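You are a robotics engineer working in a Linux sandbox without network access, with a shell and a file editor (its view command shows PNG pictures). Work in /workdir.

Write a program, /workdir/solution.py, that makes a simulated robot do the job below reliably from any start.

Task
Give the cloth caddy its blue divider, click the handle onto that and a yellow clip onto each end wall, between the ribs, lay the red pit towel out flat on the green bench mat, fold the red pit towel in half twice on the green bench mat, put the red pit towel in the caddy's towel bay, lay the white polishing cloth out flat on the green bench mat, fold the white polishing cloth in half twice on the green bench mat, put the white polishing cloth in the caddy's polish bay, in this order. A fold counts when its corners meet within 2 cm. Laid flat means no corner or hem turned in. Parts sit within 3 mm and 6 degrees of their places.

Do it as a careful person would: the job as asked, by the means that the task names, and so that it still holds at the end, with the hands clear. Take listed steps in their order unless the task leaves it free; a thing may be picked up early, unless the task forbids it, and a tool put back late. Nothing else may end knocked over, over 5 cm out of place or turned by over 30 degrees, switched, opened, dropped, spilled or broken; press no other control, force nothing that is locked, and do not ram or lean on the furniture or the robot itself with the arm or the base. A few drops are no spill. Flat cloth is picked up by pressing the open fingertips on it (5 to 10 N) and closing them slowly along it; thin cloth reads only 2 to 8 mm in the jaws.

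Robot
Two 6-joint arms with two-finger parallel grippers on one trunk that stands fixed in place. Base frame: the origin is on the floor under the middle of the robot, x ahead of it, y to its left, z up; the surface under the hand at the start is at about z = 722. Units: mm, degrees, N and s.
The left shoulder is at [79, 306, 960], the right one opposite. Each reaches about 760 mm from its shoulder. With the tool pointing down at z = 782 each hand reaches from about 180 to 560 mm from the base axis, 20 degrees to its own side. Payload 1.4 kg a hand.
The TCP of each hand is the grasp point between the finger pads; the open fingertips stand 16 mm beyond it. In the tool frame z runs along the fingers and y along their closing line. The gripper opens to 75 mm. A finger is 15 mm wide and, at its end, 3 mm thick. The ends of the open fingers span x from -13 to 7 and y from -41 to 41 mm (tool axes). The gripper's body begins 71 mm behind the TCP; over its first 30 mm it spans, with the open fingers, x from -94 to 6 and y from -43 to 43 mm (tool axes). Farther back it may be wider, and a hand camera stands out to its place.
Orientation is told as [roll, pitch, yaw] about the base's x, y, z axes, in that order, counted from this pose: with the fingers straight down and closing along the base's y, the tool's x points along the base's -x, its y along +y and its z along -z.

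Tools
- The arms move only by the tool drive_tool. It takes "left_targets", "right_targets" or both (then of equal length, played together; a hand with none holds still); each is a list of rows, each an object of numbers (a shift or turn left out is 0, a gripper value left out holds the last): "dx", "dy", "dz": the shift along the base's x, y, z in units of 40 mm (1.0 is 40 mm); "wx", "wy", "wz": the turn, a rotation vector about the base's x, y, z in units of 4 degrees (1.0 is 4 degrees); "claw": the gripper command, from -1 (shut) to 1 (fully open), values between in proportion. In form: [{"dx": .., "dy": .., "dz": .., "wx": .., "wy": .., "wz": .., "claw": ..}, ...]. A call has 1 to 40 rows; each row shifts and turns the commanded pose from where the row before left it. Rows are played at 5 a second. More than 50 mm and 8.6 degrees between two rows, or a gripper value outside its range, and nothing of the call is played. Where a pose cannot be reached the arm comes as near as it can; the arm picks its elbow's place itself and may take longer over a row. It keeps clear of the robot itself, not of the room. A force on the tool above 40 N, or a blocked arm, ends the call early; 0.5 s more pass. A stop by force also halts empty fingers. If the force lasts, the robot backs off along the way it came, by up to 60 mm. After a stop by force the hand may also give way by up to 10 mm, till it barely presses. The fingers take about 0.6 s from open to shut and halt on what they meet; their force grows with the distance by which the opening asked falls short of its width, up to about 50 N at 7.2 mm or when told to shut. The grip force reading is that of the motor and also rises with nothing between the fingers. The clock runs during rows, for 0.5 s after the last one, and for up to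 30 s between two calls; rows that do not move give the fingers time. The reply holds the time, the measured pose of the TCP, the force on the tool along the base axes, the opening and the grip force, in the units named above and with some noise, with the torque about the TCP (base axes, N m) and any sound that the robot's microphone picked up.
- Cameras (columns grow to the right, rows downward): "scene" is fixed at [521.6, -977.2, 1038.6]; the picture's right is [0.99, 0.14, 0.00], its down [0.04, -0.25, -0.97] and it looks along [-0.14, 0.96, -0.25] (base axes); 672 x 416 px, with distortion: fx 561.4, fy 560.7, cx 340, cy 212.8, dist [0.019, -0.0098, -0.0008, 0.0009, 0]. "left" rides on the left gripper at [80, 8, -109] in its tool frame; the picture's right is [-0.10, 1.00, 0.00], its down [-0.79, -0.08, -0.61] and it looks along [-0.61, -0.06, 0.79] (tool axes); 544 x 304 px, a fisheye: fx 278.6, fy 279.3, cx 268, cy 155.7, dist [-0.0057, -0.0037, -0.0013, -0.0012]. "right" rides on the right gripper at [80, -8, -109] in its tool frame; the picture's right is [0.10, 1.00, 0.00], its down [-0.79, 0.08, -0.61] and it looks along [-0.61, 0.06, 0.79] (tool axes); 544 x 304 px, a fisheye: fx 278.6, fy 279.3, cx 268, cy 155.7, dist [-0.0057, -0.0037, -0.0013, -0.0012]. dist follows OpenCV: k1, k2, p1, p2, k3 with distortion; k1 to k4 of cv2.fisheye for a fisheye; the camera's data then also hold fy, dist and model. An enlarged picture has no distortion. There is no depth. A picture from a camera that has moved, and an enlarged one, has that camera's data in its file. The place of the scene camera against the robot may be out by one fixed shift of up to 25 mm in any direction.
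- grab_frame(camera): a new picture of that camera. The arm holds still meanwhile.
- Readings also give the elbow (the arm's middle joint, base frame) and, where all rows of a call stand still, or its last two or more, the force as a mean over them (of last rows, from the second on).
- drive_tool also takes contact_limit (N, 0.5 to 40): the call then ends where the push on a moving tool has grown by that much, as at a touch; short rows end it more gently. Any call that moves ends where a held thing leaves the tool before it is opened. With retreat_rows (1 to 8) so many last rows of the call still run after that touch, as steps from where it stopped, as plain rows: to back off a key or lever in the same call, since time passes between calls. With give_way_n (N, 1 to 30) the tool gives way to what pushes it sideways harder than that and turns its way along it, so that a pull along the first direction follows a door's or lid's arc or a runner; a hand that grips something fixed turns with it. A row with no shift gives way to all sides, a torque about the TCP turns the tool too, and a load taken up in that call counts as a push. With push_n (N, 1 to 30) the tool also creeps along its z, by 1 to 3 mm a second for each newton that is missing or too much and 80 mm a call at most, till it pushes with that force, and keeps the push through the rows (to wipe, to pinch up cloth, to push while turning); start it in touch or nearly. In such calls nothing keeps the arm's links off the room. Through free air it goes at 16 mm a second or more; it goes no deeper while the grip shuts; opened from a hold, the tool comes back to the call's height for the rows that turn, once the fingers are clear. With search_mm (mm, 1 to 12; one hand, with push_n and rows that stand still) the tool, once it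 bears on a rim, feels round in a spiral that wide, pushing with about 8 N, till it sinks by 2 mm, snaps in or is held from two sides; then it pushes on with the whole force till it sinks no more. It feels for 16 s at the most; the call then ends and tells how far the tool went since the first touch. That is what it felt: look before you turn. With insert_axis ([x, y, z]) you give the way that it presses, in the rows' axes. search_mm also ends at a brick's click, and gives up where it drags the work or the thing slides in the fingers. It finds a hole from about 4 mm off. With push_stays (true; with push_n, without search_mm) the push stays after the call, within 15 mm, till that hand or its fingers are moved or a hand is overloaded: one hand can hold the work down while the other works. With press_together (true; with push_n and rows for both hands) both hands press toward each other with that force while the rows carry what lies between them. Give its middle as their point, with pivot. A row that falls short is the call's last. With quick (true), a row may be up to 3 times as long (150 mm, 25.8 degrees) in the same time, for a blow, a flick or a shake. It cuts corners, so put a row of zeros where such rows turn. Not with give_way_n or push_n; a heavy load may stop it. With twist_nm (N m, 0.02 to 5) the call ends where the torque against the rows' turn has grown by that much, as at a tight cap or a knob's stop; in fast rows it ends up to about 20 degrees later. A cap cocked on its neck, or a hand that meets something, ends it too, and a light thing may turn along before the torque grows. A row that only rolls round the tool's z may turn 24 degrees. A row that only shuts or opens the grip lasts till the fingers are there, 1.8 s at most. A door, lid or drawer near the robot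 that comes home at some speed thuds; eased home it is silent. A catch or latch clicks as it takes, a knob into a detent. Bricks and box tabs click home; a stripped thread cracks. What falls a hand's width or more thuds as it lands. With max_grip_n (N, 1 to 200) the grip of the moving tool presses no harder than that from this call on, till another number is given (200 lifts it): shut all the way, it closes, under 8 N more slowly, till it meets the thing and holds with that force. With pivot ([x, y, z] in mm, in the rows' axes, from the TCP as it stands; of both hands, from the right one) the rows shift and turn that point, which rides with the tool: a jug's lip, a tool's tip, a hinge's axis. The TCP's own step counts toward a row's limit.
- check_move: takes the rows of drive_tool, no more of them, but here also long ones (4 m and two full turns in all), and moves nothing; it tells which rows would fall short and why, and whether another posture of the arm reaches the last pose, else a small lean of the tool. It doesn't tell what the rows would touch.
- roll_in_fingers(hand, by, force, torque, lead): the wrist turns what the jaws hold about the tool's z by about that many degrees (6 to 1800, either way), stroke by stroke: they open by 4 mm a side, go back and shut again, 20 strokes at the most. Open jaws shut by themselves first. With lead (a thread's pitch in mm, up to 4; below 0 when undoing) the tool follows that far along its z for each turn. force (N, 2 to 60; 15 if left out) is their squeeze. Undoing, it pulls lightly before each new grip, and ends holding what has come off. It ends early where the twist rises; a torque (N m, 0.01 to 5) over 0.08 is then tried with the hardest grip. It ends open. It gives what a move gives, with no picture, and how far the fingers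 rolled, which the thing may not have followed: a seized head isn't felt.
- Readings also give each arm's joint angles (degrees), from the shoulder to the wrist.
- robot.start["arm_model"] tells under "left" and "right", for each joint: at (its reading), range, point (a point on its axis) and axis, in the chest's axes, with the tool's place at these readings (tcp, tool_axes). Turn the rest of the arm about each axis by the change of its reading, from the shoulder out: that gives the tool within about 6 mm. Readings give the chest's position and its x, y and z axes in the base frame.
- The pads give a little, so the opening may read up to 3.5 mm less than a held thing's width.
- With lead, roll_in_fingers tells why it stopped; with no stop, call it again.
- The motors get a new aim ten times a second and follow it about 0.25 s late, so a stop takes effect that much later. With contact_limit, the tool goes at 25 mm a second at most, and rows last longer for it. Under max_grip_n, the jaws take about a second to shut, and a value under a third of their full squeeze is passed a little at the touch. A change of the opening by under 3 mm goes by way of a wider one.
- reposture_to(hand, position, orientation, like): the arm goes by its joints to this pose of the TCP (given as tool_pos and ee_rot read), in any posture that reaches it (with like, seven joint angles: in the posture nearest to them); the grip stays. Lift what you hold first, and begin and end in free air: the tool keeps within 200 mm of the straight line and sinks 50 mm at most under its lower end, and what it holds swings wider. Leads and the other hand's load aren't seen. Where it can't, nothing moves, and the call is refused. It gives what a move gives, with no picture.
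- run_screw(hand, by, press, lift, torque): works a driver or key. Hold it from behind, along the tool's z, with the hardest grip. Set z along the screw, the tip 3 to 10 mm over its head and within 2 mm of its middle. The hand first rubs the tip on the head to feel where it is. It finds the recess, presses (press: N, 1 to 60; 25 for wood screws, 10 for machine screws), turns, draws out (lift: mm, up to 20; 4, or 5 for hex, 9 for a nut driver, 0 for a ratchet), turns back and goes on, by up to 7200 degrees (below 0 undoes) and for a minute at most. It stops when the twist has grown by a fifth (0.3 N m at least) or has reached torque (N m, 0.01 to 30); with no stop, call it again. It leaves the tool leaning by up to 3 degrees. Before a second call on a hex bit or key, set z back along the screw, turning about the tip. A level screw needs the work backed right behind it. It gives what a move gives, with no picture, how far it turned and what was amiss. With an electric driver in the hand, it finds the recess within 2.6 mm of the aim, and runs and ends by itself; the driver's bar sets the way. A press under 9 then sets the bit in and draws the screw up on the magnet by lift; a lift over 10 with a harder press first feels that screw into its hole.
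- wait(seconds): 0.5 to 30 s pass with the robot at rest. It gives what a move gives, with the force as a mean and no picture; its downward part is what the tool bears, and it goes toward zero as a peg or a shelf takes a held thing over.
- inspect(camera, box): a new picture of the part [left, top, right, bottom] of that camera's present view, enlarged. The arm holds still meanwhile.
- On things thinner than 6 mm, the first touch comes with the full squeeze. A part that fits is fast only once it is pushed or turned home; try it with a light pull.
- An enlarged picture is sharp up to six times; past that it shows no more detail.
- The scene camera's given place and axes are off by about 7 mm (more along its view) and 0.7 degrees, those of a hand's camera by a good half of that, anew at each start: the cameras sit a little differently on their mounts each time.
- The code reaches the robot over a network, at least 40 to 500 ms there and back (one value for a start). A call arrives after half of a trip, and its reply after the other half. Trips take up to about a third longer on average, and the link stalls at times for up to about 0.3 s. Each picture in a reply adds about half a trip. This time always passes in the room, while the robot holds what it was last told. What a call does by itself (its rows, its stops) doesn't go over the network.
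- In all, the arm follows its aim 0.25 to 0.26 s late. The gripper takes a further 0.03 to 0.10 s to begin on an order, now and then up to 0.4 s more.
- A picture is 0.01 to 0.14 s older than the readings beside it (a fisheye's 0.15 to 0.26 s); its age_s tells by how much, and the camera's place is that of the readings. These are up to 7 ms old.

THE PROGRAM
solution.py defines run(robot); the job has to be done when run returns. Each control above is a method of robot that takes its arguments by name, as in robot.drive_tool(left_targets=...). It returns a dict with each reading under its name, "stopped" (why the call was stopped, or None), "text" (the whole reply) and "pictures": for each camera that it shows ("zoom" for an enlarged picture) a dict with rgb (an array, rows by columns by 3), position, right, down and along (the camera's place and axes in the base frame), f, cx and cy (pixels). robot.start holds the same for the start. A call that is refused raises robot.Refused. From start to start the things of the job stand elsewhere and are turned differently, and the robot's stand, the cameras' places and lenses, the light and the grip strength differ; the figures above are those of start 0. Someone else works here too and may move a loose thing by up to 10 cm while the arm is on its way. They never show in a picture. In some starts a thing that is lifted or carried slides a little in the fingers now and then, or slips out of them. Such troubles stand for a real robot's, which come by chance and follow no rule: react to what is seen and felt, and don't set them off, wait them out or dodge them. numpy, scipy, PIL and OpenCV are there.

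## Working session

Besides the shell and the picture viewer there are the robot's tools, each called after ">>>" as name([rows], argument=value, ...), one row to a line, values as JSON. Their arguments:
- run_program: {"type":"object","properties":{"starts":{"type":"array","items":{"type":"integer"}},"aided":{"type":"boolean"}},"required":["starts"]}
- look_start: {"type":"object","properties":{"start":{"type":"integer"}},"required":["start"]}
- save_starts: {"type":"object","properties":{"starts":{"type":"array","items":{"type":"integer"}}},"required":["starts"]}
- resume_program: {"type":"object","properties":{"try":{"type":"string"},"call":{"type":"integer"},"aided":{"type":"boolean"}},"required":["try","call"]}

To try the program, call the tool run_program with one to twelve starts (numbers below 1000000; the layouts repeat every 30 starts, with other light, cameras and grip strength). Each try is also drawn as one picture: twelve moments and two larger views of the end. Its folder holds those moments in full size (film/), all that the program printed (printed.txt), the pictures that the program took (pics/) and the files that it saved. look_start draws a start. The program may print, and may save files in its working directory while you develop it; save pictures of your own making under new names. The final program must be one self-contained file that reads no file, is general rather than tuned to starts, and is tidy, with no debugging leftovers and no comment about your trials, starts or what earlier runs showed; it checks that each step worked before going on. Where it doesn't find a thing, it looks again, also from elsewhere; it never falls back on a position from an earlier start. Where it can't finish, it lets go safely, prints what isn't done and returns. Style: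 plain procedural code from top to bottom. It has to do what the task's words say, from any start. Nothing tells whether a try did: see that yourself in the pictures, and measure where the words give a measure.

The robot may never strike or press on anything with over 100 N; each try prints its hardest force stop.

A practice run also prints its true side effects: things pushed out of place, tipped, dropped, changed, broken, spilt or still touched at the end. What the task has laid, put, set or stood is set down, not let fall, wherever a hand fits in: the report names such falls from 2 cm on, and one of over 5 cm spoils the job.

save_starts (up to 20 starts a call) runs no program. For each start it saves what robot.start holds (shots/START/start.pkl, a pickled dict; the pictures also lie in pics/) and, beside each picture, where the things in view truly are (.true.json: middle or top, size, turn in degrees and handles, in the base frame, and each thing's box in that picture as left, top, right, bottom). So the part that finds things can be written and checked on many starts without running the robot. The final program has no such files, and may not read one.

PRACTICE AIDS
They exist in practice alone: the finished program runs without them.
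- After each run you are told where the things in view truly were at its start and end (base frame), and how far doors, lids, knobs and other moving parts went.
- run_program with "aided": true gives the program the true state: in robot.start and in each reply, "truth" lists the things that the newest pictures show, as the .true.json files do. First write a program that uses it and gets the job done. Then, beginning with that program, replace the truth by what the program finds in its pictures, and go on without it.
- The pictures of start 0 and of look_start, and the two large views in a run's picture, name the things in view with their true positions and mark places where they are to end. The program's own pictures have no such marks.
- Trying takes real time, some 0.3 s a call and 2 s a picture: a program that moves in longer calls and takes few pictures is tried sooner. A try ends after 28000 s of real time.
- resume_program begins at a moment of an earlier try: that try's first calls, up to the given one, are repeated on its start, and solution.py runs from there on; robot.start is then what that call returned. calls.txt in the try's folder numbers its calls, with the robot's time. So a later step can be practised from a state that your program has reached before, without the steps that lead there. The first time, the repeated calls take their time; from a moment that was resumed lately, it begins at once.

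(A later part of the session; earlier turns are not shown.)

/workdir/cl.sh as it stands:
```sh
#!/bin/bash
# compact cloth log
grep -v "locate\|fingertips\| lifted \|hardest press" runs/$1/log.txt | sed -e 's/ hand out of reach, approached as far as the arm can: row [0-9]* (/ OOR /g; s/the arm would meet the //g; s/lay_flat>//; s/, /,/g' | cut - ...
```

>>> run_program(starts=[2,3,25,18,6,4,24,5,7,10,17,29], aided=true)

```text
start 2: the program ran to its end; ended at 439 s after 173 calls; force stops 1, the hardest at 40 N; side effects: none; picture: runs/011_start2/film.png
truly, at the start (base frame, mm): blue divider middle [625.0, -100.0, 757.0], turned -90.0 degrees; carrying handle middle [360.0, 104.0, 736.0], turned -96.0 degrees; yellow label clip middle [412.0, 131.0, 735.0], turned -90.0 degrees; yellow label clip middle [412.0, 55.0, 735.0], turned -90.0 degrees; red pit towel middle [631.0, -401.0, 735.0], its own corners [[546.0, -362.0, 725.0], [527.0, -452.0, 729.0], [731.0, -437.0, 725.0], [710.0, -268.0, 727.0]], 54% lying open; green bench mat top [435.0, -175.0, 724.0], turned -90.0 degrees; caddy's towel bay top [549.0, 93.0, 726.0], turned -90.0 degrees; white polishing cloth middle [337.0, -419.0, 741.0], its own corners [[248.0, -371.0, 738.0], [260.0, -432.0, 737.0], [400.0, -450.0, 723.0], [383.0, -341.0, 723.0]], 24% lying open; caddy's polish bay top [371.0, 93.0, 726.0], turned -90.0 degrees; green club t-shirt middle [417.0, 357.0, 748.0], its own corners (two of the hem, then the upper outer ends) [[524.0, 305.0, 724.0], [429.0, 400.0, 724.0], [426.0, 369.0, 728.0], [461.0, 268.0, 723.0]], the middle of its top edge [351.0, 372.0, 726.0], 22% lying open; folded blue t-shirt middle [688.0, 364.0, 753.0], turned -89.0 degrees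; folded blue t-shirt middle [685.0, 368.0, 732.0], turned -91.0 degrees; cloth caddy middle [460.0, 93.0, 744.0], turned -90.0 degrees
truly, at the end (base frame, mm): blue divider middle [625.0, -100.0, 757.0], turned -90.0 degrees; carrying handle middle [364.0, 96.0, 736.0], turned -95.0 degrees; yellow label clip middle [416.0, 124.0, 735.0], turned -90.0 degrees; yellow label clip middle [417.0, 51.0, 735.0], turned -88.0 degrees; red pit towel middle [588.0, 116.0, 754.0], its own corners [[565.0, 54.0, 730.0], [589.0, 139.0, 730.0], [583.0, 100.0, 744.0], [482.0, 32.0, 734.0]], 39% lying open; green bench mat top [435.0, -175.0, 724.0], turned -90.0 degrees; caddy's towel bay top [553.0, 89.0, 726.0], turned -89.0 degrees; white polishing cloth middle [337.0, -419.0, 740.0], its own corners [[247.0, -373.0, 739.0], [260.0, -432.0, 737.0], [400.0, -450.0, 723.0], [383.0, -341.0, 723.0]], 24% lying open; caddy's polish bay top [375.0, 86.0, 726.0], turned -89.0 degrees; cloth caddy middle [464.0, 87.0, 744.0], turned -89.0 degrees; green club t-shirt middle [417.0, 357.0, 748.0], its own corners (two of the hem, then the upper outer ends) [[524.0, 305.0, 724.0], [429.0, 400.0, 724.0], [426.0, 369.0, 728.0], [461.0, 268.0, 723.0]], the middle of its top edge [351.0, 372.0, 726.0], 22% lying open; folded blue t-shirt middle [688.0, 364.0, 753.0], turned -89.0 degrees; folded blue t-shirt middle [685.0, 368.0, 732.0], turned -91.0 degrees

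start 3: the program ran to its end; ended at 342 s after 135 calls; force stops 0; side effects: none; picture: runs/011_start3/film.png
truly, at the start (base frame, mm): blue divider middle [575.0, -150.0, 757.0], turned -90.0 degrees; carrying handle middle [285.0, 43.0, 736.0], turned -90.0 degrees; yellow label clip middle [362.0, 81.0, 735.0], turned -90.0 degrees; yellow label clip middle [377.0, -8.0, 735.0], turned -49.0 degrees; red pit towel middle [543.0, -477.0, 737.0], its own corners [[452.0, -440.0, 725.0], [441.0, -527.0, 730.0], [644.0, -511.0, 725.0], [623.0, -349.0, 727.0]], 52% lying open; green bench mat top [385.0, -225.0, 724.0], turned -90.0 degrees; caddy's towel bay top [499.0, 43.0, 726.0], turned -90.0 degrees; white polishing cloth middle [321.0, -480.0, 740.0], its own corners [[242.0, -424.0, 723.0], [245.0, -488.0, 739.0], [408.0, -521.0, 723.0], [393.0, -417.0, 741.0]], 27% lying open; caddy's polish bay top [321.0, 43.0, 726.0], turned -90.0 degrees; cloth caddy middle [410.0, 43.0, 744.0], turned -90.0 degrees; green club t-shirt middle [367.0, 307.0, 748.0], its own corners (two of the hem, then the upper outer ends) [[474.0, 255.0, 724.0], [379.0, 350.0, 724.0], [376.0, 319.0, 728.0], [411.0, 218.0, 723.0]], the middle of its top edge [301.0, 322.0, 726.0], 22% lying open
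truly, at the end (base frame, mm): blue divider middle [575.0, -150.0, 757.0], turned -90.0 degrees; carrying handle middle [285.0, 43.0, 736.0], turned -90.0 degrees; yellow label clip middle [362.0, 81.0, 735.0], turned -90.0 degrees; yellow label clip middle [377.0, -8.0, 735.0], turned -48.0 degrees; red pit towel middle [495.0, 45.0, 739.0], its own corners [[568.0, 105.0, 748.0], [564.0, 90.0, 752.0], [574.0, 47.0, 730.0], [564.0, 99.0, 733.0]], 29% lying open; green bench mat top [385.0, -225.0, 724.0], turned -90.0 degrees; caddy's towel bay top [499.0, 43.0, 726.0], turned -90.0 degrees; white polishing cloth middle [321.0, -480.0, 740.0], its own corners [[242.0, -424.0, 723.0], [245.0, -488.0, 739.0], [408.0, -521.0, 723.0], [393.0, -417.0, 741.0]], 27% lying open; caddy's polish bay top [321.0, 43.0, 726.0], turned -90.0 degrees; cloth caddy middle [410.0, 43.0, 744.0], turned -90.0 degrees; green club t-shirt middle [367.0, 307.0, 748.0], its own corners (two of the hem, then the upper outer ends) [[474.0, 255.0, 724.0], [379.0, 350.0, 724.0], [376.0, 319.0, 728.0], [411.0, 218.0, 723.0]], the middle of its top edge [301.0, 322.0, 726.0], 22% lying open; folded blue t-shirt middle [638.0, 314.0, 753.0], turned -89.0 degrees; folded blue t-shirt middle [635.0, 318.0, 732.0], turned -91.0 degrees

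start 25: the program ran to its end; ended at 234 s after 102 calls; force stops 0; side effects: none; picture: runs/011_start25/film.png
truly, at the start (base frame, mm): blue divider middle [625.0, -200.0, 757.0], turned -90.0 degrees; carrying handle middle [346.0, -19.0, 736.0], turned -2.0 degrees; yellow label clip middle [412.0, 31.0, 735.0], turned -90.0 degrees; yellow label clip middle [412.0, -45.0, 735.0], turned -90.0 degrees; red pit towel middle [622.0, -510.0, 738.0], its own corners [[530.0, -505.0, 725.0], [543.0, -595.0, 731.0], [728.0, -509.0, 726.0], [676.0, -386.0, 726.0]], 47% lying open; green bench mat top [435.0, -275.0, 724.0], turned -90.0 degrees; caddy's towel bay top [549.0, -7.0, 726.0], turned -90.0 degrees; white polishing cloth middle [358.0, -521.0, 739.0], its own corners [[279.0, -474.0, 723.0], [274.0, -537.0, 733.0], [444.0, -552.0, 723.0], [451.0, -475.0, 735.0]], 25% lying open; caddy's polish bay top [371.0, -7.0, 726.0], turned -90.0 degrees; green club t-shirt middle [418.0, 256.0, 748.0], its own corners (two of the hem, then the upper outer ends) [[524.0, 205.0, 724.0], [429.0, 300.0, 724.0], [426.0, 269.0, 728.0], [461.0, 167.0, 723.0]], the middle of its top edge [352.0, 272.0, 726.0], 22% lying open; folded blue t-shirt middle [688.0, 264.0, 753.0], turned -89.0 degrees; folded blue t-shirt middle [685.0, 267.0, 732.0], turned -91.0 degrees; cloth caddy middle [460.0, -7.0, 744.0], turned -90.0 degrees
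truly, at the end (base frame, mm): blue divider middle [625.0, -200.0, 757.0], turned -90.0 degrees; carrying handle middle [346.0, -19.0, 736.0], turned -2.0 degrees; yellow label clip middle [412.0, 31.0, 735.0], turned -90.0 degrees; yellow label clip middle [412.0, -45.0, 735.0], turned -90.0 degrees; red pit towel middle [538.0, 25.0, 744.0], its own corners [[626.0, 17.0, 753.0], [600.0, 48.0, 730.0], [602.0, 76.0, 748.0], [624.0, 17.0, 769.0]], 27% lying open; green bench mat top [435.0, -275.0, 724.0], turned -90.0 degrees; caddy's towel bay top [549.0, -7.0, 726.0], turned -90.0 degrees; white polishing cloth middle [358.0, -521.0, 739.0], its own corners [[279.0, -474.0, 723.0], [274.0, -537.0, 733.0], [444.0, -552.0, 723.0], [451.0, -475.0, 735.0]], 25% lying open; caddy's polish bay top [371.0, -7.0, 726.0], turned -90.0 degrees; cloth caddy middle [460.0, -7.0, 744.0], turned -90.0 degrees; green club t-shirt middle [418.0, 256.0, 748.0], its own corners (two of the hem, then the upper outer ends) [[524.0, 205.0, 724.0], [429.0, 300.0, 724.0], [426.0, 269.0, 728.0], [461.0, 167.0, 723.0]], the middle of its top edge [352.0, 272.0, 726.0], 22% lying open; folded blue t-shirt middle [688.0, 264.0, 753.0], turned -89.0 degrees; folded blue t-shirt middle [685.0, 267.0, 732.0], turned -91.0 degrees

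start 18: the program ran to its end; ended at 444 s after 167 calls; force stops 0; side effects: none; picture: runs/011_start18/film.png
truly, at the start (base frame, mm): blue divider middle [575.0, -100.0, 757.0], turned -90.0 degrees; carrying handle middle [285.0, 93.0, 736.0], turned -90.0 degrees; yellow label clip middle [362.0, 131.0, 735.0], turned -90.0 degrees; yellow label clip middle [362.0, 55.0, 735.0], turned -90.0 degrees; red pit towel middle [618.0, -464.0, 739.0], its own corners [[551.0, -411.0, 725.0], [516.0, -502.0, 727.0], [718.0, -496.0, 726.0], [689.0, -332.0, 726.0]], 48% lying open; green bench mat top [385.0, -175.0, 724.0], turned -90.0 degrees; caddy's towel bay top [499.0, 93.0, 726.0], turned -90.0 degrees; white polishing cloth middle [303.0, -451.0, 738.0], its own corners [[233.0, -398.0, 726.0], [237.0, -466.0, 744.0], [375.0, -479.0, 723.0], [357.0, -363.0, 723.0]], 25% lying open; caddy's polish bay top [321.0, 93.0, 726.0], turned -90.0 degrees; green club t-shirt middle [367.0, 357.0, 748.0], its own corners (two of the hem, then the upper outer ends) [[474.0, 305.0, 724.0], [379.0, 400.0, 724.0], [376.0, 369.0, 728.0], [411.0, 268.0, 723.0]], the middle of its top edge [301.0, 372.0, 726.0], 22% lying open; cloth caddy middle [410.0, 93.0, 744.0], turned -90.0 degrees; folded blue t-shirt middle [638.0, 364.0, 753.0], turned -89.0 degrees; folded blue t-shirt middle [635.0, 368.0, 732.0], turned -91.0 degrees
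truly, at the end (base frame, mm): blue divider middle [575.0, -100.0, 757.0], turned -90.0 degrees; carrying handle middle [285.0, 93.0, 736.0], turned -90.0 degrees; yellow label clip middle [362.0, 131.0, 735.0], turned -90.0 degrees; yellow label clip middle [362.0, 55.0, 735.0], turned -90.0 degrees; red pit towel middle [406.0, -155.0, 739.0], its own corners [[488.0, -156.0, 727.0], [460.0, -53.0, 732.0], [426.0, -63.0, 727.0], [425.0, -205.0, 727.0]], 35% lying open; green bench mat top [385.0, -175.0, 724.0], turned -90.0 degrees; caddy's towel bay top [499.0, 93.0, 726.0], turned -90.0 degrees; white polishing cloth middle [303.0, -451.0, 738.0], its own corners [[233.0, -398.0, 726.0], [237.0, -466.0, 744.0], [375.0, -479.0, 723.0], [357.0, -363.0, 723.0]], 25% lying open; caddy's polish bay top [321.0, 93.0, 726.0], turned -90.0 degrees; cloth caddy middle [410.0, 93.0, 744.0], turned -90.0 degrees; green club t-shirt middle [367.0, 357.0, 748.0], its own corners (two of the hem, then the upper outer ends) [[474.0, 305.0, 724.0], [379.0, 400.0, 724.0], [376.0, 369.0, 728.0], [411.0, 268.0, 723.0]], the middle of its top edge [301.0, 372.0, 726.0], 22% lying open; folded blue t-shirt middle [638.0, 364.0, 753.0], turned -89.0 degrees; folded blue t-shirt middle [635.0, 368.0, 732.0], turned -91.0 degrees

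start 6: the program ran to its end; ended at 336 s after 122 calls; force stops 0; side effects: none; picture: runs/011_start6/film.png
truly, at the start (base frame, mm): blue divider middle [625.0, -150.0, 757.0], turned -90.0 degrees; carrying handle middle [352.0, 33.0, 736.0], turned -176.0 degrees; yellow label clip middle [412.0, 81.0, 735.0], turned -90.0 degrees; yellow label clip middle [412.0, 5.0, 735.0], turned -90.0 degrees; red pit towel middle [655.0, -497.0, 740.0], its own corners [[598.0, -468.0, 726.0], [591.0, -585.0, 728.0], [740.0, -446.0, 725.0], [619.0, -374.0, 726.0]], 38% lying open; green bench mat top [435.0, -225.0, 724.0], turned -90.0 degrees; caddy's towel bay top [549.0, 43.0, 726.0], turned -90.0 degrees; white polishing cloth middle [399.0, -492.0, 739.0], its own corners [[295.0, -451.0, 733.0], [331.0, -494.0, 743.0], [452.0, -508.0, 724.0], [461.0, -413.0, 736.0]], 24% lying open; caddy's polish bay top [371.0, 43.0, 726.0], turned -90.0 degrees; green club t-shirt middle [417.0, 307.0, 748.0], its own corners (two of the hem, then the upper outer ends) [[524.0, 255.0, 724.0], [429.0, 350.0, 724.0], [426.0, 319.0, 728.0], [461.0, 218.0, 723.0]], the middle of its top edge [351.0, 322.0, 726.0], 22% lying open; folded blue t-shirt middle [688.0, 314.0, 753.0], turned -89.0 degrees; folded blue t-shirt middle [685.0, 318.0, 732.0], turned -91.0 degrees; cloth caddy middle [460.0, 43.0, 744.0], turned -90.0 degrees
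truly, at the end (base frame, mm): blue divider middle [625.0, -150.0, 757.0], turned -90.0 degrees; carrying handle middle [352.0, 35.0, 736.0], turned -179.0 degrees; yellow label clip middle [412.0, 81.0, 735.0], turned -92.0 degrees; yellow label clip middle [412.0, 5.0, 735.0], turned -90.0 degrees; red pit towel middle [655.0, -497.0, 740.0], its own corners [[598.0, -468.0, 726.0], [591.0, -585.0, 728.0], [740.0, -446.0, 725.0], [619.0, -374.0, 726.0]], 38% lying open; green bench mat top [435.0, -225.0, 724.0], turned -90.0 degrees; caddy's towel bay top [549.0, 43.0, 726.0], turned -90.0 degrees; white polishing cloth middle [377.0, 1.0, 748.0], its own corners [[437.0, -88.0, 725.0], [439.0, -90.0, 726.0], [430.0, 91.0, 760.0], [414.0, 91.0, 749.0]], 38% lying open; caddy's polish bay top [371.0, 43.0, 726.0], turned -90.0 degrees; cloth caddy middle [460.0, 43.0, 744.0], turned -90.0 degrees; green club t-shirt middle [417.0, 307.0, 748.0], its own corners (two of the hem, then the upper outer ends) [[524.0, 255.0, 724.0], [429.0, 350.0, 724.0], [426.0, 319.0, 728.0], [461.0, 218.0, 723.0]], the middle of its top edge [351.0, 322.0, 726.0], 22% lying open; folded blue t-shirt middle [688.0, 314.0, 753.0], turned -89.0 degrees; folded blue t-shirt middle [685.0, 318.0, 732.0], turned -91.0 degrees

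start 4: the program ran to its end; ended at 416 s after 155 calls; force stops 0; side effects: none; picture: runs/011_start4/film.png
truly, at the start (base frame, mm): blue divider middle [575.0, -150.0, 757.0], turned -90.0 degrees; carrying handle middle [285.0, 43.0, 736.0], turned -90.0 degrees; yellow label clip middle [362.0, 81.0, 735.0], turned -90.0 degrees; yellow label clip middle [362.0, 5.0, 735.0], turned -90.0 degrees; red pit towel middle [609.0, -449.0, 737.0], its own corners [[523.0, -430.0, 725.0], [525.0, -525.0, 730.0], [716.0, -459.0, 725.0], [651.0, -302.0, 726.0]], 51% lying open; green bench mat top [385.0, -225.0, 724.0], turned -90.0 degrees; caddy's towel bay top [499.0, 43.0, 726.0], turned -90.0 degrees; white polishing cloth middle [357.0, -480.0, 738.0], its own corners [[277.0, -415.0, 735.0], [270.0, -481.0, 735.0], [425.0, -526.0, 723.0], [423.0, -400.0, 723.0]], 29% lying open; caddy's polish bay top [321.0, 43.0, 726.0], turned -90.0 degrees; cloth caddy middle [410.0, 43.0, 744.0], turned -90.0 degrees; green club t-shirt middle [368.0, 306.0, 748.0], its own corners (two of the hem, then the upper outer ends) [[474.0, 255.0, 724.0], [379.0, 350.0, 724.0], [376.0, 319.0, 728.0], [411.0, 217.0, 723.0]], the middle of its top edge [302.0, 322.0, 726.0], 22% lying open
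truly, at the end (base frame, mm): blue divider middle [575.0, -150.0, 757.0], turned -90.0 degrees; carrying handle middle [284.0, 45.0, 736.0], turned -90.0 degrees; yellow label clip middle [361.0, 83.0, 735.0], turned -90.0 degrees; yellow label clip middle [361.0, 8.0, 735.0], turned -90.0 degrees; red pit towel middle [609.0, -449.0, 737.0], its own corners [[523.0, -430.0, 725.0], [525.0, -525.0, 730.0], [716.0, -459.0, 725.0], [651.0, -302.0, 726.0]], 51% lying open; green bench mat top [385.0, -225.0, 724.0], turned -90.0 degrees; caddy's towel bay top [498.0, 45.0, 726.0], turned -90.0 degrees; white polishing cloth middle [318.0, -2.0, 751.0], its own corners [[294.0, 60.0, 752.0], [333.0, -79.0, 738.0], [282.0, -73.0, 738.0], [319.0, 88.0, 756.0]], 28% lying open; caddy's polish bay top [320.0, 45.0, 726.0], turned -90.0 degrees; cloth caddy middle [409.0, 45.0, 744.0], turned -90.0 degrees; green club t-shirt middle [368.0, 306.0, 748.0], its own corners (two of the hem, then the upper outer ends) [[474.0, 255.0, 724.0], [379.0, 350.0, 724.0], [376.0, 319.0, 728.0], [411.0, 217.0, 723.0]], the middle of its top edge [302.0, 322.0, 726.0], 22% lying open; folded blue t-shirt middle [638.0, 314.0, 753.0], turned -89.0 degrees; folded blue t-shirt middle [635.0, 317.0, 732.0], turned -91.0 degrees

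start 24: the program ran to its end; ended at 302 s after 118 calls; force stops 0; side effects: none; picture: runs/011_start24/film.png
truly, at the start (base frame, mm): blue divider middle [675.0, -100.0, 757.0], turned -90.0 degrees; carrying handle middle [385.0, 93.0, 736.0], turned -90.0 degrees; yellow label clip middle [462.0, 131.0, 735.0], turned -90.0 degrees; yellow label clip middle [467.0, 35.0, 735.0], turned -94.0 degrees; red pit towel middle [667.0, -427.0, 736.0], its own corners [[593.0, -379.0, 725.0], [561.0, -463.0, 725.0], [775.0, -454.0, 725.0], [749.0, -298.0, 727.0]], 51% lying open; green bench mat top [485.0, -175.0, 724.0], turned -90.0 degrees; caddy's towel bay top [599.0, 93.0, 726.0], turned -90.0 degrees; white polishing cloth middle [436.0, -417.0, 739.0], its own corners [[342.0, -370.0, 736.0], [352.0, -425.0, 737.0], [510.0, -450.0, 723.0], [478.0, -325.0, 726.0]], 27% lying open; caddy's polish bay top [421.0, 93.0, 726.0], turned -90.0 degrees; green club t-shirt middle [468.0, 356.0, 748.0], its own corners (two of the hem, then the upper outer ends) [[574.0, 305.0, 724.0], [479.0, 400.0, 724.0], [476.0, 369.0, 728.0], [511.0, 267.0, 723.0]], the middle of its top edge [402.0, 372.0, 726.0], 22% lying open; folded blue t-shirt middle [738.0, 364.0, 753.0], turned -89.0 degrees; folded blue t-shirt middle [735.0, 367.0, 732.0], turned -91.0 degrees; cloth caddy middle [510.0, 93.0, 744.0], turned -90.0 degrees
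truly, at the end (base frame, mm): blue divider middle [675.0, -100.0, 757.0], turned -90.0 degrees; carrying handle middle [385.0, 93.0, 736.0], turned -90.0 degrees; yellow label clip middle [462.0, 131.0, 735.0], turned -90.0 degrees; yellow label clip middle [467.0, 35.0, 735.0], turned -94.0 degrees; red pit towel middle [667.0, -427.0, 736.0], its own corners [[593.0, -379.0, 725.0], [561.0, -463.0, 725.0], [775.0, -454.0, 725.0], [749.0, -298.0, 727.0]], 51% lying open; green bench mat top [485.0, -175.0, 724.0], turned -90.0 degrees; caddy's towel bay top [599.0, 93.0, 726.0], turned -90.0 degrees; white polishing cloth middle [420.0, -174.0, 729.0], its own corners [[535.0, -53.0, 725.0], [520.0, -308.0, 725.0], [404.0, -287.0, 737.0], [359.0, -61.0, 727.0]], 72% lying open; caddy's polish bay top [421.0, 93.0, 726.0], turned -90.0 degrees; green club t-shirt middle [468.0, 356.0, 748.0], its own corners (two of the hem, then the upper outer ends) [[574.0, 305.0, 724.0], [479.0, 400.0, 724.0], [476.0, 369.0, 728.0], [511.0, 267.0, 723.0]], the middle of its top edge [402.0, 372.0, 726.0], 22% lying open; cloth caddy middle [510.0, 93.0, 744.0], turned -90.0 degrees

start 5: the program ran to its end; ended at 402 s after 161 calls; force stops 1, the hardest at 40 N; side effects: none; picture: runs/011_start5/film.png
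truly, at the start (base frame, mm): blue divider middle [625.0, -100.0, 757.0], turned -90.0 degrees; carrying handle middle [335.0, 93.0, 736.0], turned -90.0 degrees; yellow label clip middle [412.0, 131.0, 735.0], turned -90.0 degrees; yellow label clip middle [397.0, 69.0, 735.0], turned 35.0 degrees; red pit towel middle [590.0, -450.0, 739.0], its own corners [[515.0, -415.0, 725.0], [500.0, -510.0, 728.0], [693.0, -465.0, 726.0], [636.0, -305.0, 727.0]], 47% lying open; green bench mat top [435.0, -175.0, 724.0], turned -90.0 degrees; caddy's towel bay top [549.0, 93.0, 726.0], turned -90.0 degrees; white polishing cloth middle [351.0, -456.0, 739.0], its own corners [[260.0, -411.0, 732.0], [270.0, -473.0, 735.0], [424.0, -486.0, 723.0], [400.0, -369.0, 723.0]], 27% lying open; caddy's polish bay top [371.0, 93.0, 726.0], turned -90.0 degrees; green club t-shirt middle [417.0, 357.0, 748.0], its own corners (two of the hem, then the upper outer ends) [[524.0, 305.0, 724.0], [429.0, 400.0, 724.0], [426.0, 369.0, 728.0], [461.0, 268.0, 723.0]], the middle of its top edge [351.0, 372.0, 726.0], 22% lying open; folded blue t-shirt middle [688.0, 364.0, 753.0], turned -89.0 degrees; folded blue t-shirt middle [685.0, 368.0, 732.0], turned -91.0 degrees; cloth caddy middle [460.0, 93.0, 744.0], turned -90.0 degrees
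truly, at the end (base frame, mm): blue divider middle [625.0, -100.0, 757.0], turned -90.0 degrees; carrying handle middle [335.0, 93.0, 736.0], turned -90.0 degrees; yellow label clip middle [412.0, 131.0, 735.0], turned -90.0 degrees; yellow label clip middle [397.0, 69.0, 735.0], turned 35.0 degrees; red pit towel middle [590.0, -450.0, 739.0], its own corners [[515.0, -415.0, 725.0], [500.0, -510.0, 728.0], [693.0, -465.0, 726.0], [636.0, -305.0, 727.0]], 47% lying open; green bench mat top [435.0, -175.0, 724.0], turned -90.0 degrees; caddy's towel bay top [549.0, 93.0, 726.0], turned -90.0 degrees; white polishing cloth middle [332.0, -236.0, 731.0], its own corners [[263.0, -271.0, 728.0], [332.0, -274.0, 726.0], [252.0, -275.0, 733.0], [286.0, -298.0, 725.0]], 29% lying open; caddy's polish bay top [371.0, 93.0, 726.0], turned -90.0 degrees; cloth caddy middle [460.0, 93.0, 744.0], turned -90.0 degrees; green club t-shirt middle [417.0, 357.0, 748.0], its own corners (two of the hem, then the upper outer ends) [[524.0, 305.0, 724.0], [429.0, 400.0, 724.0], [426.0, 369.0, 728.0], [461.0, 268.0, 723.0]], the middle of its top edge [351.0, 372.0, 726.0], 22% lying open; folded blue t-shirt middle [688.0, 364.0, 753.0], turned -89.0 degrees; folded blue t-shirt middle [685.0, 368.0, 732.0], turned -91.0 degrees

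start 7: the program ran to its end; ended at 320 s after 117 calls; force stops 0; side effects: none; picture: runs/011_start7/film.png
truly, at the start (base frame, mm): blue divider middle [575.0, -100.0, 757.0], turned -90.0 degrees; carrying handle middle [288.0, 76.0, 736.0], turned -16.0 degrees; yellow label clip middle [363.0, 91.0, 735.0], turned -122.0 degrees; yellow label clip middle [368.0, 32.0, 735.0], turned -1.0 degrees; red pit towel middle [594.0, -452.0, 738.0], its own corners [[523.0, -432.0, 725.0], [518.0, -535.0, 731.0], [710.0, -531.0, 726.0], [622.0, -299.0, 726.0]], 51% lying open; green bench mat top [385.0, -175.0, 724.0], turned -90.0 degrees; caddy's towel bay top [499.0, 93.0, 726.0], turned -90.0 degrees; white polishing cloth middle [303.0, -438.0, 738.0], its own corners [[223.0, -394.0, 727.0], [225.0, -476.0, 737.0], [374.0, -443.0, 723.0], [337.0, -343.0, 723.0]], 27% lying open; caddy's polish bay top [321.0, 93.0, 726.0], turned -90.0 degrees; green club t-shirt middle [367.0, 357.0, 748.0], its own corners (two of the hem, then the upper outer ends) [[474.0, 305.0, 724.0], [379.0, 400.0, 724.0], [376.0, 369.0, 728.0], [411.0, 268.0, 723.0]], the middle of its top edge [301.0, 372.0, 726.0], 22% lying open; folded blue t-shirt middle [638.0, 364.0, 753.0], turned -89.0 degrees; folded blue t-shirt middle [635.0, 368.0, 732.0], turned -91.0 degrees; cloth caddy middle [410.0, 93.0, 744.0], turned -90.0 degrees
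truly, at the end (base frame, mm): blue divider middle [575.0, -100.0, 757.0], turned -90.0 degrees; carrying handle middle [288.0, 76.0, 736.0], turned -16.0 degrees; yellow label clip middle [363.0, 91.0, 735.0], turned -122.0 degrees; yellow label clip middle [368.0, 32.0, 735.0], turned -1.0 degrees; red pit towel middle [594.0, -452.0, 738.0], its own corners [[523.0, -432.0, 725.0], [518.0, -535.0, 731.0], [710.0, -531.0, 726.0], [621.0, -298.0, 725.0]], 51% lying open; green bench mat top [385.0, -175.0, 724.0], turned -90.0 degrees; caddy's towel bay top [499.0, 93.0, 726.0], turned -90.0 degrees; white polishing cloth middle [381.0, -174.0, 729.0], its own corners [[278.0, -287.0, 748.0], [492.0, -298.0, 725.0], [498.0, -120.0, 725.0], [291.0, -56.0, 729.0]], 72% lying open; caddy's polish bay top [321.0, 93.0, 726.0], turned -90.0 degrees; green club t-shirt middle [367.0, 357.0, 748.0], its own corners (two of the hem, then the upper outer ends) [[474.0, 305.0, 724.0], [379.0, 400.0, 724.0], [376.0, 369.0, 728.0], [411.0, 268.0, 723.0]], the middle of its top edge [301.0, 372.0, 726.0], 22% lying open; cloth caddy middle [410.0, 93.0, 744.0], turned -90.0 degrees; folded blue t-shirt middle [638.0, 364.0, 753.0], turned -89.0 degrees; folded blue t-shirt middle [635.0, 368.0, 732.0], turned -91.0 degrees

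start 10: the program ran to its end; ended at 301 s after 281 calls; force stops 0; side effects: caddy clip is still touched; picture: runs/011_start10/film.png
truly, at the start (base frame, mm): blue divider middle [625.0, -150.0, 757.0], turned -90.0 degrees; carrying handle middle [335.0, 43.0, 736.0], turned -90.0 degrees; yellow label clip middle [400.0, 38.0, 735.0], turned 175.0 degrees; yellow label clip middle [397.0, -13.0, 735.0], turned 123.0 degrees; red pit towel middle [610.0, -511.0, 739.0], its own corners [[532.0, -491.0, 725.0], [528.0, -587.0, 731.0], [708.0, -521.0, 725.0], [645.0, -365.0, 726.0]], 46% lying open; green bench mat top [435.0, -225.0, 724.0], turned -90.0 degrees; caddy's towel bay top [549.0, 43.0, 726.0], turned -90.0 degrees; white polishing cloth middle [364.0, -480.0, 740.0], its own corners [[276.0, -434.0, 737.0], [281.0, -496.0, 737.0], [442.0, -506.0, 723.0], [418.0, -391.0, 723.0]], 27% lying open; caddy's polish bay top [371.0, 43.0, 726.0], turned -90.0 degrees; green club t-shirt middle [417.0, 307.0, 748.0], its own corners (two of the hem, then the upper outer ends) [[524.0, 255.0, 724.0], [429.0, 350.0, 724.0], [426.0, 319.0, 728.0], [461.0, 218.0, 723.0]], the middle of its top edge [351.0, 322.0, 726.0], 22% lying open; folded blue t-shirt middle [688.0, 314.0, 753.0], turned -89.0 degrees; folded blue t-shirt middle [685.0, 318.0, 732.0], turned -91.0 degrees; cloth caddy middle [460.0, 43.0, 744.0], turned -90.0 degrees
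truly, at the end (base frame, mm): blue divider middle [460.0, 43.0, 757.0], turned -90.0 degrees; carrying handle middle [460.0, 43.0, 788.0], turned -89.0 degrees; yellow label clip middle [288.0, 40.0, 786.0], turned 94.0 degrees; yellow label clip middle [397.0, -13.0, 735.0], turned 123.0 degrees; red pit towel middle [610.0, -511.0, 739.0], its own corners [[532.0, -491.0, 725.0], [528.0, -587.0, 731.0], [708.0, -521.0, 725.0], [645.0, -365.0, 726.0]], 46% lying open; green bench mat top [435.0, -225.0, 724.0], turned -90.0 degrees; caddy's towel bay top [549.0, 43.0, 726.0], turned -90.0 degrees; white polishing cloth middle [364.0, -480.0, 740.0], its own corners [[276.0, -434.0, 737.0], [281.0, -496.0, 737.0], [442.0, -506.0, 723.0], [418.0, -391.0, 723.0]], 27% lying open; caddy's polish bay top [371.0, 43.0, 726.0], turned -90.0 degrees; cloth caddy middle [460.0, 43.0, 744.0], turned -90.0 degrees; green club t-shirt middle [417.0, 307.0, 748.0], its own corners (two of the hem, then the upper outer ends) [[524.0, 255.0, 724.0], [429.0, 350.0, 724.0], [426.0, 319.0, 728.0], [461.0, 218.0, 723.0]], the middle of its top edge [351.0, 322.0, 726.0], 22% lying open

start 17: the program ran to its end; ended at 373 s after 239 calls; force stops 0; side effects: none; picture: runs/011_start17/film.png
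truly, at the start (base frame, mm): blue divider middle [675.0, -100.0, 757.0], turned -90.0 degrees; carrying handle middle [385.0, 93.0, 736.0], turned -90.0 degrees; yellow label clip middle [444.0, 110.0, 735.0], turned 76.0 degrees; yellow label clip middle [444.0, 49.0, 735.0], turned -61.0 degrees; red pit towel middle [667.0, -418.0, 738.0], its own corners [[597.0, -383.0, 725.0], [585.0, -501.0, 727.0], [770.0, -434.0, 725.0], [707.0, -272.0, 727.0]], 47% lying open; green bench mat top [485.0, -175.0, 724.0], turned -90.0 degrees; caddy's towel bay top [599.0, 93.0, 726.0], turned -90.0 degrees; white polishing cloth middle [445.0, -463.0, 740.0], its own corners [[356.0, -418.0, 741.0], [363.0, -482.0, 737.0], [518.0, -490.0, 723.0], [494.0, -371.0, 723.0]], 26% lying open; caddy's polish bay top [421.0, 93.0, 726.0], turned -90.0 degrees; green club t-shirt middle [468.0, 356.0, 748.0], its own corners (two of the hem, then the upper outer ends) [[574.0, 305.0, 724.0], [479.0, 400.0, 724.0], [476.0, 369.0, 728.0], [511.0, 267.0, 723.0]], the middle of its top edge [402.0, 372.0, 726.0], 22% lying open; folded blue t-shirt middle [738.0, 364.0, 753.0], turned -89.0 degrees; folded blue t-shirt middle [735.0, 367.0, 732.0], turned -91.0 degrees; cloth caddy middle [510.0, 93.0, 744.0], turned -90.0 degrees
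truly, at the end (base frame, mm): blue divider middle [509.0, 93.0, 757.0], turned -90.0 degrees; carrying handle middle [509.0, 93.0, 788.0], turned -90.0 degrees; yellow label clip middle [331.0, 93.0, 761.0], turned 90.0 degrees; yellow label clip middle [686.0, 93.0, 761.0], turned -90.0 degrees; red pit towel middle [667.0, -418.0, 738.0], its own corners [[597.0, -383.0, 725.0], [585.0, -501.0, 727.0], [770.0, -434.0, 725.0], [707.0, -272.0, 727.0]], 47% lying open; green bench mat top [485.0, -175.0, 724.0], turned -90.0 degrees; caddy's towel bay top [598.0, 93.0, 726.0], turned -90.0 degrees; white polishing cloth middle [445.0, -463.0, 740.0], its own corners [[356.0, -418.0, 741.0], [363.0, -482.0, 737.0], [518.0, -490.0, 723.0], [494.0, -371.0, 723.0]], 26% lying open; caddy's polish bay top [420.0, 93.0, 726.0], turned -90.0 degrees; cloth caddy middle [509.0, 93.0, 744.0], turned -90.0 degrees; folded blue t-shirt middle [738.0, 364.0, 753.0], turned -89.0 degrees; folded blue t-shirt middle [735.0, 367.0, 732.0], turned -91.0 degrees; green club t-shirt middle [468.0, 356.0, 748.0], its own corners (two of the hem, then the upper outer ends) [[574.0, 305.0, 724.0], [479.0, 400.0, 724.0], [476.0, 369.0, 728.0], [511.0, 267.0, 723.0]], the middle of its top edge [402.0, 372.0, 726.0], 22% lying open

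start 29: the program ran to its end; ended at 165 s after 94 calls; force stops 0; side effects: none; picture: runs/011_start29/film.png
truly, at the start (base frame, mm): blue divider middle [675.0, -150.0, 757.0], turned -90.0 degrees; carrying handle middle [372.0, 44.0, 736.0], turned -93.0 degrees; yellow label clip middle [462.0, 81.0, 735.0], turned -90.0 degrees; yellow label clip middle [462.0, 5.0, 735.0], turned -90.0 degrees; red pit towel middle [635.0, -517.0, 739.0], its own corners [[559.0, -485.0, 725.0], [549.0, -585.0, 730.0], [741.0, -541.0, 725.0], [686.0, -376.0, 727.0]], 46% lying open; green bench mat top [485.0, -225.0, 724.0], turned -90.0 degrees; caddy's towel bay top [599.0, 43.0, 726.0], turned -90.0 degrees; white polishing cloth middle [416.0, -490.0, 740.0], its own corners [[330.0, -437.0, 746.0], [343.0, -491.0, 742.0], [487.0, -530.0, 723.0], [468.0, -404.0, 723.0]], 25% lying open; caddy's polish bay top [421.0, 43.0, 726.0], turned -90.0 degrees; green club t-shirt middle [467.0, 307.0, 748.0], its own corners (two of the hem, then the upper outer ends) [[574.0, 255.0, 724.0], [479.0, 350.0, 724.0], [476.0, 319.0, 728.0], [511.0, 218.0, 723.0]], the middle of its top edge [401.0, 322.0, 726.0], 22% lying open; folded blue t-shirt middle [738.0, 314.0, 753.0], turned -89.0 degrees; folded blue t-shirt middle [735.0, 318.0, 732.0], turned -91.0 degrees; cloth caddy middle [510.0, 43.0, 744.0], turned -90.0 degrees
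truly, at the end (base frame, mm): blue divider middle [675.0, -150.0, 757.0], turned -90.0 degrees; carrying handle middle [372.0, 44.0, 736.0], turned -93.0 degrees; yellow label clip middle [462.0, 81.0, 735.0], turned -90.0 degrees; yellow label clip middle [462.0, 5.0, 735.0], turned -90.0 degrees; red pit towel middle [635.0, -517.0, 739.0], its own corners [[559.0, -485.0, 725.0], [549.0, -585.0, 730.0], [741.0, -541.0, 725.0], [686.0, -376.0, 727.0]], 46% lying open; green bench mat top [485.0, -225.0, 724.0], turned -90.0 degrees; caddy's towel bay top [599.0, 43.0, 726.0], turned -90.0 degrees; white polishing cloth middle [416.0, -490.0, 740.0], its own corners [[330.0, -437.0, 746.0], [343.0, -491.0, 742.0], [487.0, -530.0, 723.0], [468.0, -404.0, 723.0]], 25% lying open; caddy's polish bay top [421.0, 43.0, 726.0], turned -90.0 degrees; cloth caddy middle [510.0, 43.0, 744.0], turned -90.0 degrees; green club t-shirt middle [467.0, 307.0, 748.0], its own corners (two of the hem, then the upper outer ends) [[574.0, 255.0, 724.0], [479.0, 350.0, 724.0], [476.0, 319.0, 728.0], [511.0, 218.0, 723.0]], the middle of its top edge [401.0, 322.0, 726.0], 22% lying open
```

```bash
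cd /workdir; grep END runs/011_*/log.txt | cut -c6-; ./cl.sh 011_start25 170
```

```text
011_start10/log.txt:281 END sim 300.7 real 562.61 cpu 6.95
011_start17/log.txt:239 END sim 372.6 real 551.44 cpu 14.01
011_start18/log.txt:167 END sim 443.4 real 1090.99 cpu 20.07
011_start2/log.txt:173 END sim 437.9 real 1116.09 cpu 19.57
011_start24/log.txt:118 END sim 302.3 real 742.82 cpu 16.47
011_start25/log.txt:102 END sim 233.4 real 551.97 cpu 8.13
011_start29/log.txt:94 END sim 164.3 real 207.93 cpu 4.26
011_start3/log.txt:135 END sim 341.8 real 884.86 cpu 13.95
011_start4/log.txt:155 END sim 415.4 real 1053.2 cpu 18.91
011_start5/log.txt:161 END sim 401.4 real 984.8 cpu 21.65
011_start6/log.txt:122 END sim 334.9 real 854.11 cpu 17.61
011_start7/log.txt:117 END sim 319.6 real 745.9 cpu 17.4
30 SHAPE 0.5 True stray 15.75 [181.5 143.6 217.8 208.5]
30   true open 0.47 top 768.0 own [[95,-230,1],[108,-320,7],[293,-234,2],[241,-111,2]] d [90,204,133,188,198,247]
30 --- op 0 46.6 diag 36 7 iron 10 14
30 tips [(1,1.0),(-1,0.8),(3,0.8),(-1,0.6),(-1,0.1)]
32 shut right open 3.8 tilt 22 dir -83 off [20.1  2.3  7.4] Fz 8.1
40 SHAPE 0.52 True stray inf [169.7 346.4 169.7 346.4]
40   true open 0.51 top 750.0 own [[-25,-63,3],[192,-190,2],[-6,-114,9],[18,107,18]] d [251,212,222,175,54,344]
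40 --- op 1 74.5 across 36 7 iron 10 14
40 tips [(0,1.0),(2,1.0),(3,0.5),(-1,0.2),(1,0.2),(-1,0.1)]
42 shut left open 0.1 tilt 48 dir -161 off [14.3  1.5  6.4] Fz 8.9
42 shut right open 3.6 tilt 0 dir 176 off [5.5 0.0 6.3] Fz 10.9
44 shut left open 5.3 tilt 48 dir -161 off [ 8.0 -0.2  4.7] Fz 12.6
46 stretch 234.61 229.84 4.5 3.3
47 stretch 262.61 235.58 4.6 3.3
47 spread 233.58 38.0 body 1.49
48 hanging open 0.09 top 1015.0 own [[32,125,50],[21,-129,57],[0,-114,274],[-7,138,281]] d [254,25,252,41,241,268]
49 placed [([-111,119,20],4.4),([-106,-106,14],2.9)] own [[120,129,3],[113,-130,4],[-118,-112,3],[-125,136,23]]
56 SHAPE 0.97 True stray 7.42 [253.0 252.7 255.1 256.7]
56   true open 0.99 top 732.0 own [[116,131,3],[114,-129,4],[-144,-116,6],[-139,136,6]] d [260,258,252,255,358,366]
56 ===== fold 120.1 along
58 TEXT first_fold>fold_by_ridge>pinch_up ['stopped in row 8 (left hand): the held thing left the tool; the commanded pose is now the measured one']
58 shut left open 16.6 tilt 40 dir 89 off [13.3  0.6  8.0] Fz 2.5
58 shut right open 18.2 tilt 0 dir -91 off [14.8 -0.4  5.9] Fz 3.3
61 draped open 0.27 top 864.0 own [[53,118,34],[-4,-131,45],[-52,-111,3],[-3,142,13]] d [255,52,257,60,251,273]
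62 placed [([-130,110,18],1.7),([-133,-96,12],2.8)] own [[-17,134,10],[-15,-125,8],[10,-101,3],[-23,154,4]]
65 SHAPE 0.51 True stray 21.42 [126.0 252.2 134.5 277.8]
65   true open 0.54 top 746.0 own [[-16,135,10],[-15,-124,8],[11,-101,3],[-23,154,4]] d [259,34,257,20,237,278]
69 tug [-15,-124,8] [26.0 23.0 -0.0]
72 tugged [([-12,-99,6],0.1)] own [[-16,135,10],[-6,-113,1],[17,-93,3],[-23,154,4]] [ 9.3 12.4 -0.3]
73 tugged [([1,-88,6],0.1)] own [[-16,135,10],[7,-102,1],[28,-79,3],[-23,154,4]] [21.7 23.7 -0.3]
74 tugged [([1,-87,6],0.1)] own [[-16,135,10],[7,-102,1],[28,-79,3],[-23,154,4]] [22.6 23.9  0.1]
74 tug [-16,135,10] [-7.0 19.0 -0.0]
77 tugged [([-24,123,9],0.1)] own [[-15,135,5],[7,-107,6],[28,-82,3],[-23,154,5]] [0.2 0.4 0.5]
78 tugged [([-27,145,8],0.1)] own [[-19,156,4],[12,-101,11],[28,-82,3],[-27,169,4]] [-2.7 22.0 -0.1]
80 SHAPE 0.5 True stray 12.19 [125.8 253.1 128.4 270.3]
80   true open 0.52 top 745.0 own [[-19,155,9],[12,-101,10],[28,-82,3],[-27,168,4]] d [257,24,255,15,241,271]
80 ===== fold2 172.5 two
82 shut left open 3.3 tilt 13 dir 104 off [ 9.0 -0.7  7.7] Fz 9.5
82 shut right open 3.8 tilt 13 dir 29 off [ 3.8 -3.5  9.6] Fz 8.9
85 placed [([-98,-85,31],2.9),([-5,-91,35],3.8)] own [[-3,-96,45],[11,-100,6],[28,-82,3],[-8,-86,35]]
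88 SHAPE 0.29 True stray 8.42 [135.5 135.1 122.1 168.5]
88   true open 0.31 top 764.0 own [[19,-162,3],[12,-100,3],[28,-82,3],[25,-147,9]] d [62,24,65,16,80,48]
91 ===== stow 203.8 side
91 stow 29.0 [ 1.0 -0.2  0.0] 120.0
93 shut right open 5.0 tilt 16 dir -87 off [14.3  5.7  7.1] Fz 6.1
96 over bay open 0.16 top 981.0 own [[91,307,242],[173,282,6],[187,344,28],[76,312,257]] d [85,63,115,15,102,101]
97 placed [([151,270,24],4.1)] own [[165,290,45],[164,323,7],[166,351,24],[148,293,57]]
102 stowed open 0.27 top 801.0 own [[190,292,29],[164,323,6],[166,351,24],[188,292,45]] d [40,28,62,2,63,39]
102 END sim 233.4 real 551.97 cpu 8.13
```

```bash
cd /workdir; cat t31.py; cat show.py; cat sc.py
```

```text
exec(open('/workdir/sc.py').read().split("if __name__")[0])
ims=[];names=[]
for D,cs in (('009_start3',(98,108)),('009_start6',(78,91,103)),('009_start24',(93,))):
    L,Vs=load('runs/'+D)
    for v in Vs:
        if v['call'] in cs: ims.append(topview(v,.55,170,False));names.append(D+str(v['call']))
mont(ims,'/workdir/v/a.png',3,1,names)
exec(open('/workdir/lib.py').read())
L,V=load(sys.argv[1]);V=eval('V['+sys.argv[2]+']') if ':' in sys.argv[2] else [v for v in V if v['call'] in eval('['+sys.argv[2]+']')]
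n=min(len(V),int(sys.argv[3]) if len(sys.argv)>3 else 4)
mont([overlay(v) for v in V],'/workdir/v/a.png',n,min(1,3.3/n),['%d %s'%(v['call'],v['who'][-30:]) for v in V])
# python3 sc.py cols dir [dir...] : top-view maps of the cloth
exec(open('/workdir/lib.py').read())
def topview(v,res=1.6,rad=215,marks=True):
    w=full(v);c=v['cloth'];m=frame('mat')[0];mid=c['outline'].mean(0)
    g=ground(at_height(m if length((mid-m)*FLAT)<90 else mid,726),rad,res).transpose(1,0,2)[::-1,::-1]
    im=np.nan_to_num(sample(w['rgb'],project(w,g)))[...,::-1].astype(np.uint8).copy();px=lambda p:((g[0,0]-p)[...,1::-1]/res).round().astype(np.int32)
    if marks:
        for i,p in enumerate(c['own']): u=px(p).tolist();cv2.circle(im,u,2,(255,0,0),-1);cv2.putText(im,str(i),u,0,.4,(255,0,0))
        for p,q in v.get('pinches',[]): cv2.line(im,px(p).tolist(),px(q).tolist(),(0,200,255),2)
    return im
if __name__=='__main__':
    cols=int(sys.argv[1]);ims=[];names=[]
    for D in sys.argv[2:]:
        L,Vs=load(D);Vs=[v for v in Vs if 'cloth' in v]
        for v in Vs: ims.append(topview(v,430*cols/1960));names.append('%s:%d %.2f'%(D.split('start')[1],v['call'],v['cloth']['truth']['lies_open']))
        while len(ims)%cols: ims.append(ims[0]*0);names.append('')
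    mont(ims,'/workdir/v/a.png',cols,1,names)
```

```bash
cd /workdir; python3 - <<'E'
s=open('sc.py').read().replace("        while len(ims)%cols: ims.append(ims[0]*0);names.append('')\n","    while len(ims)%cols: ims.append(ims[0]*0);names.append('')\n").replace("rad=215","rad=185").replace("430*cols","370*cols");open('sc.py','w').write(s)
E
python3 sc.py 8 runs/011_start25 runs/011_start3 runs/011_start2 runs/011_start18
```

```text
(no output)
```

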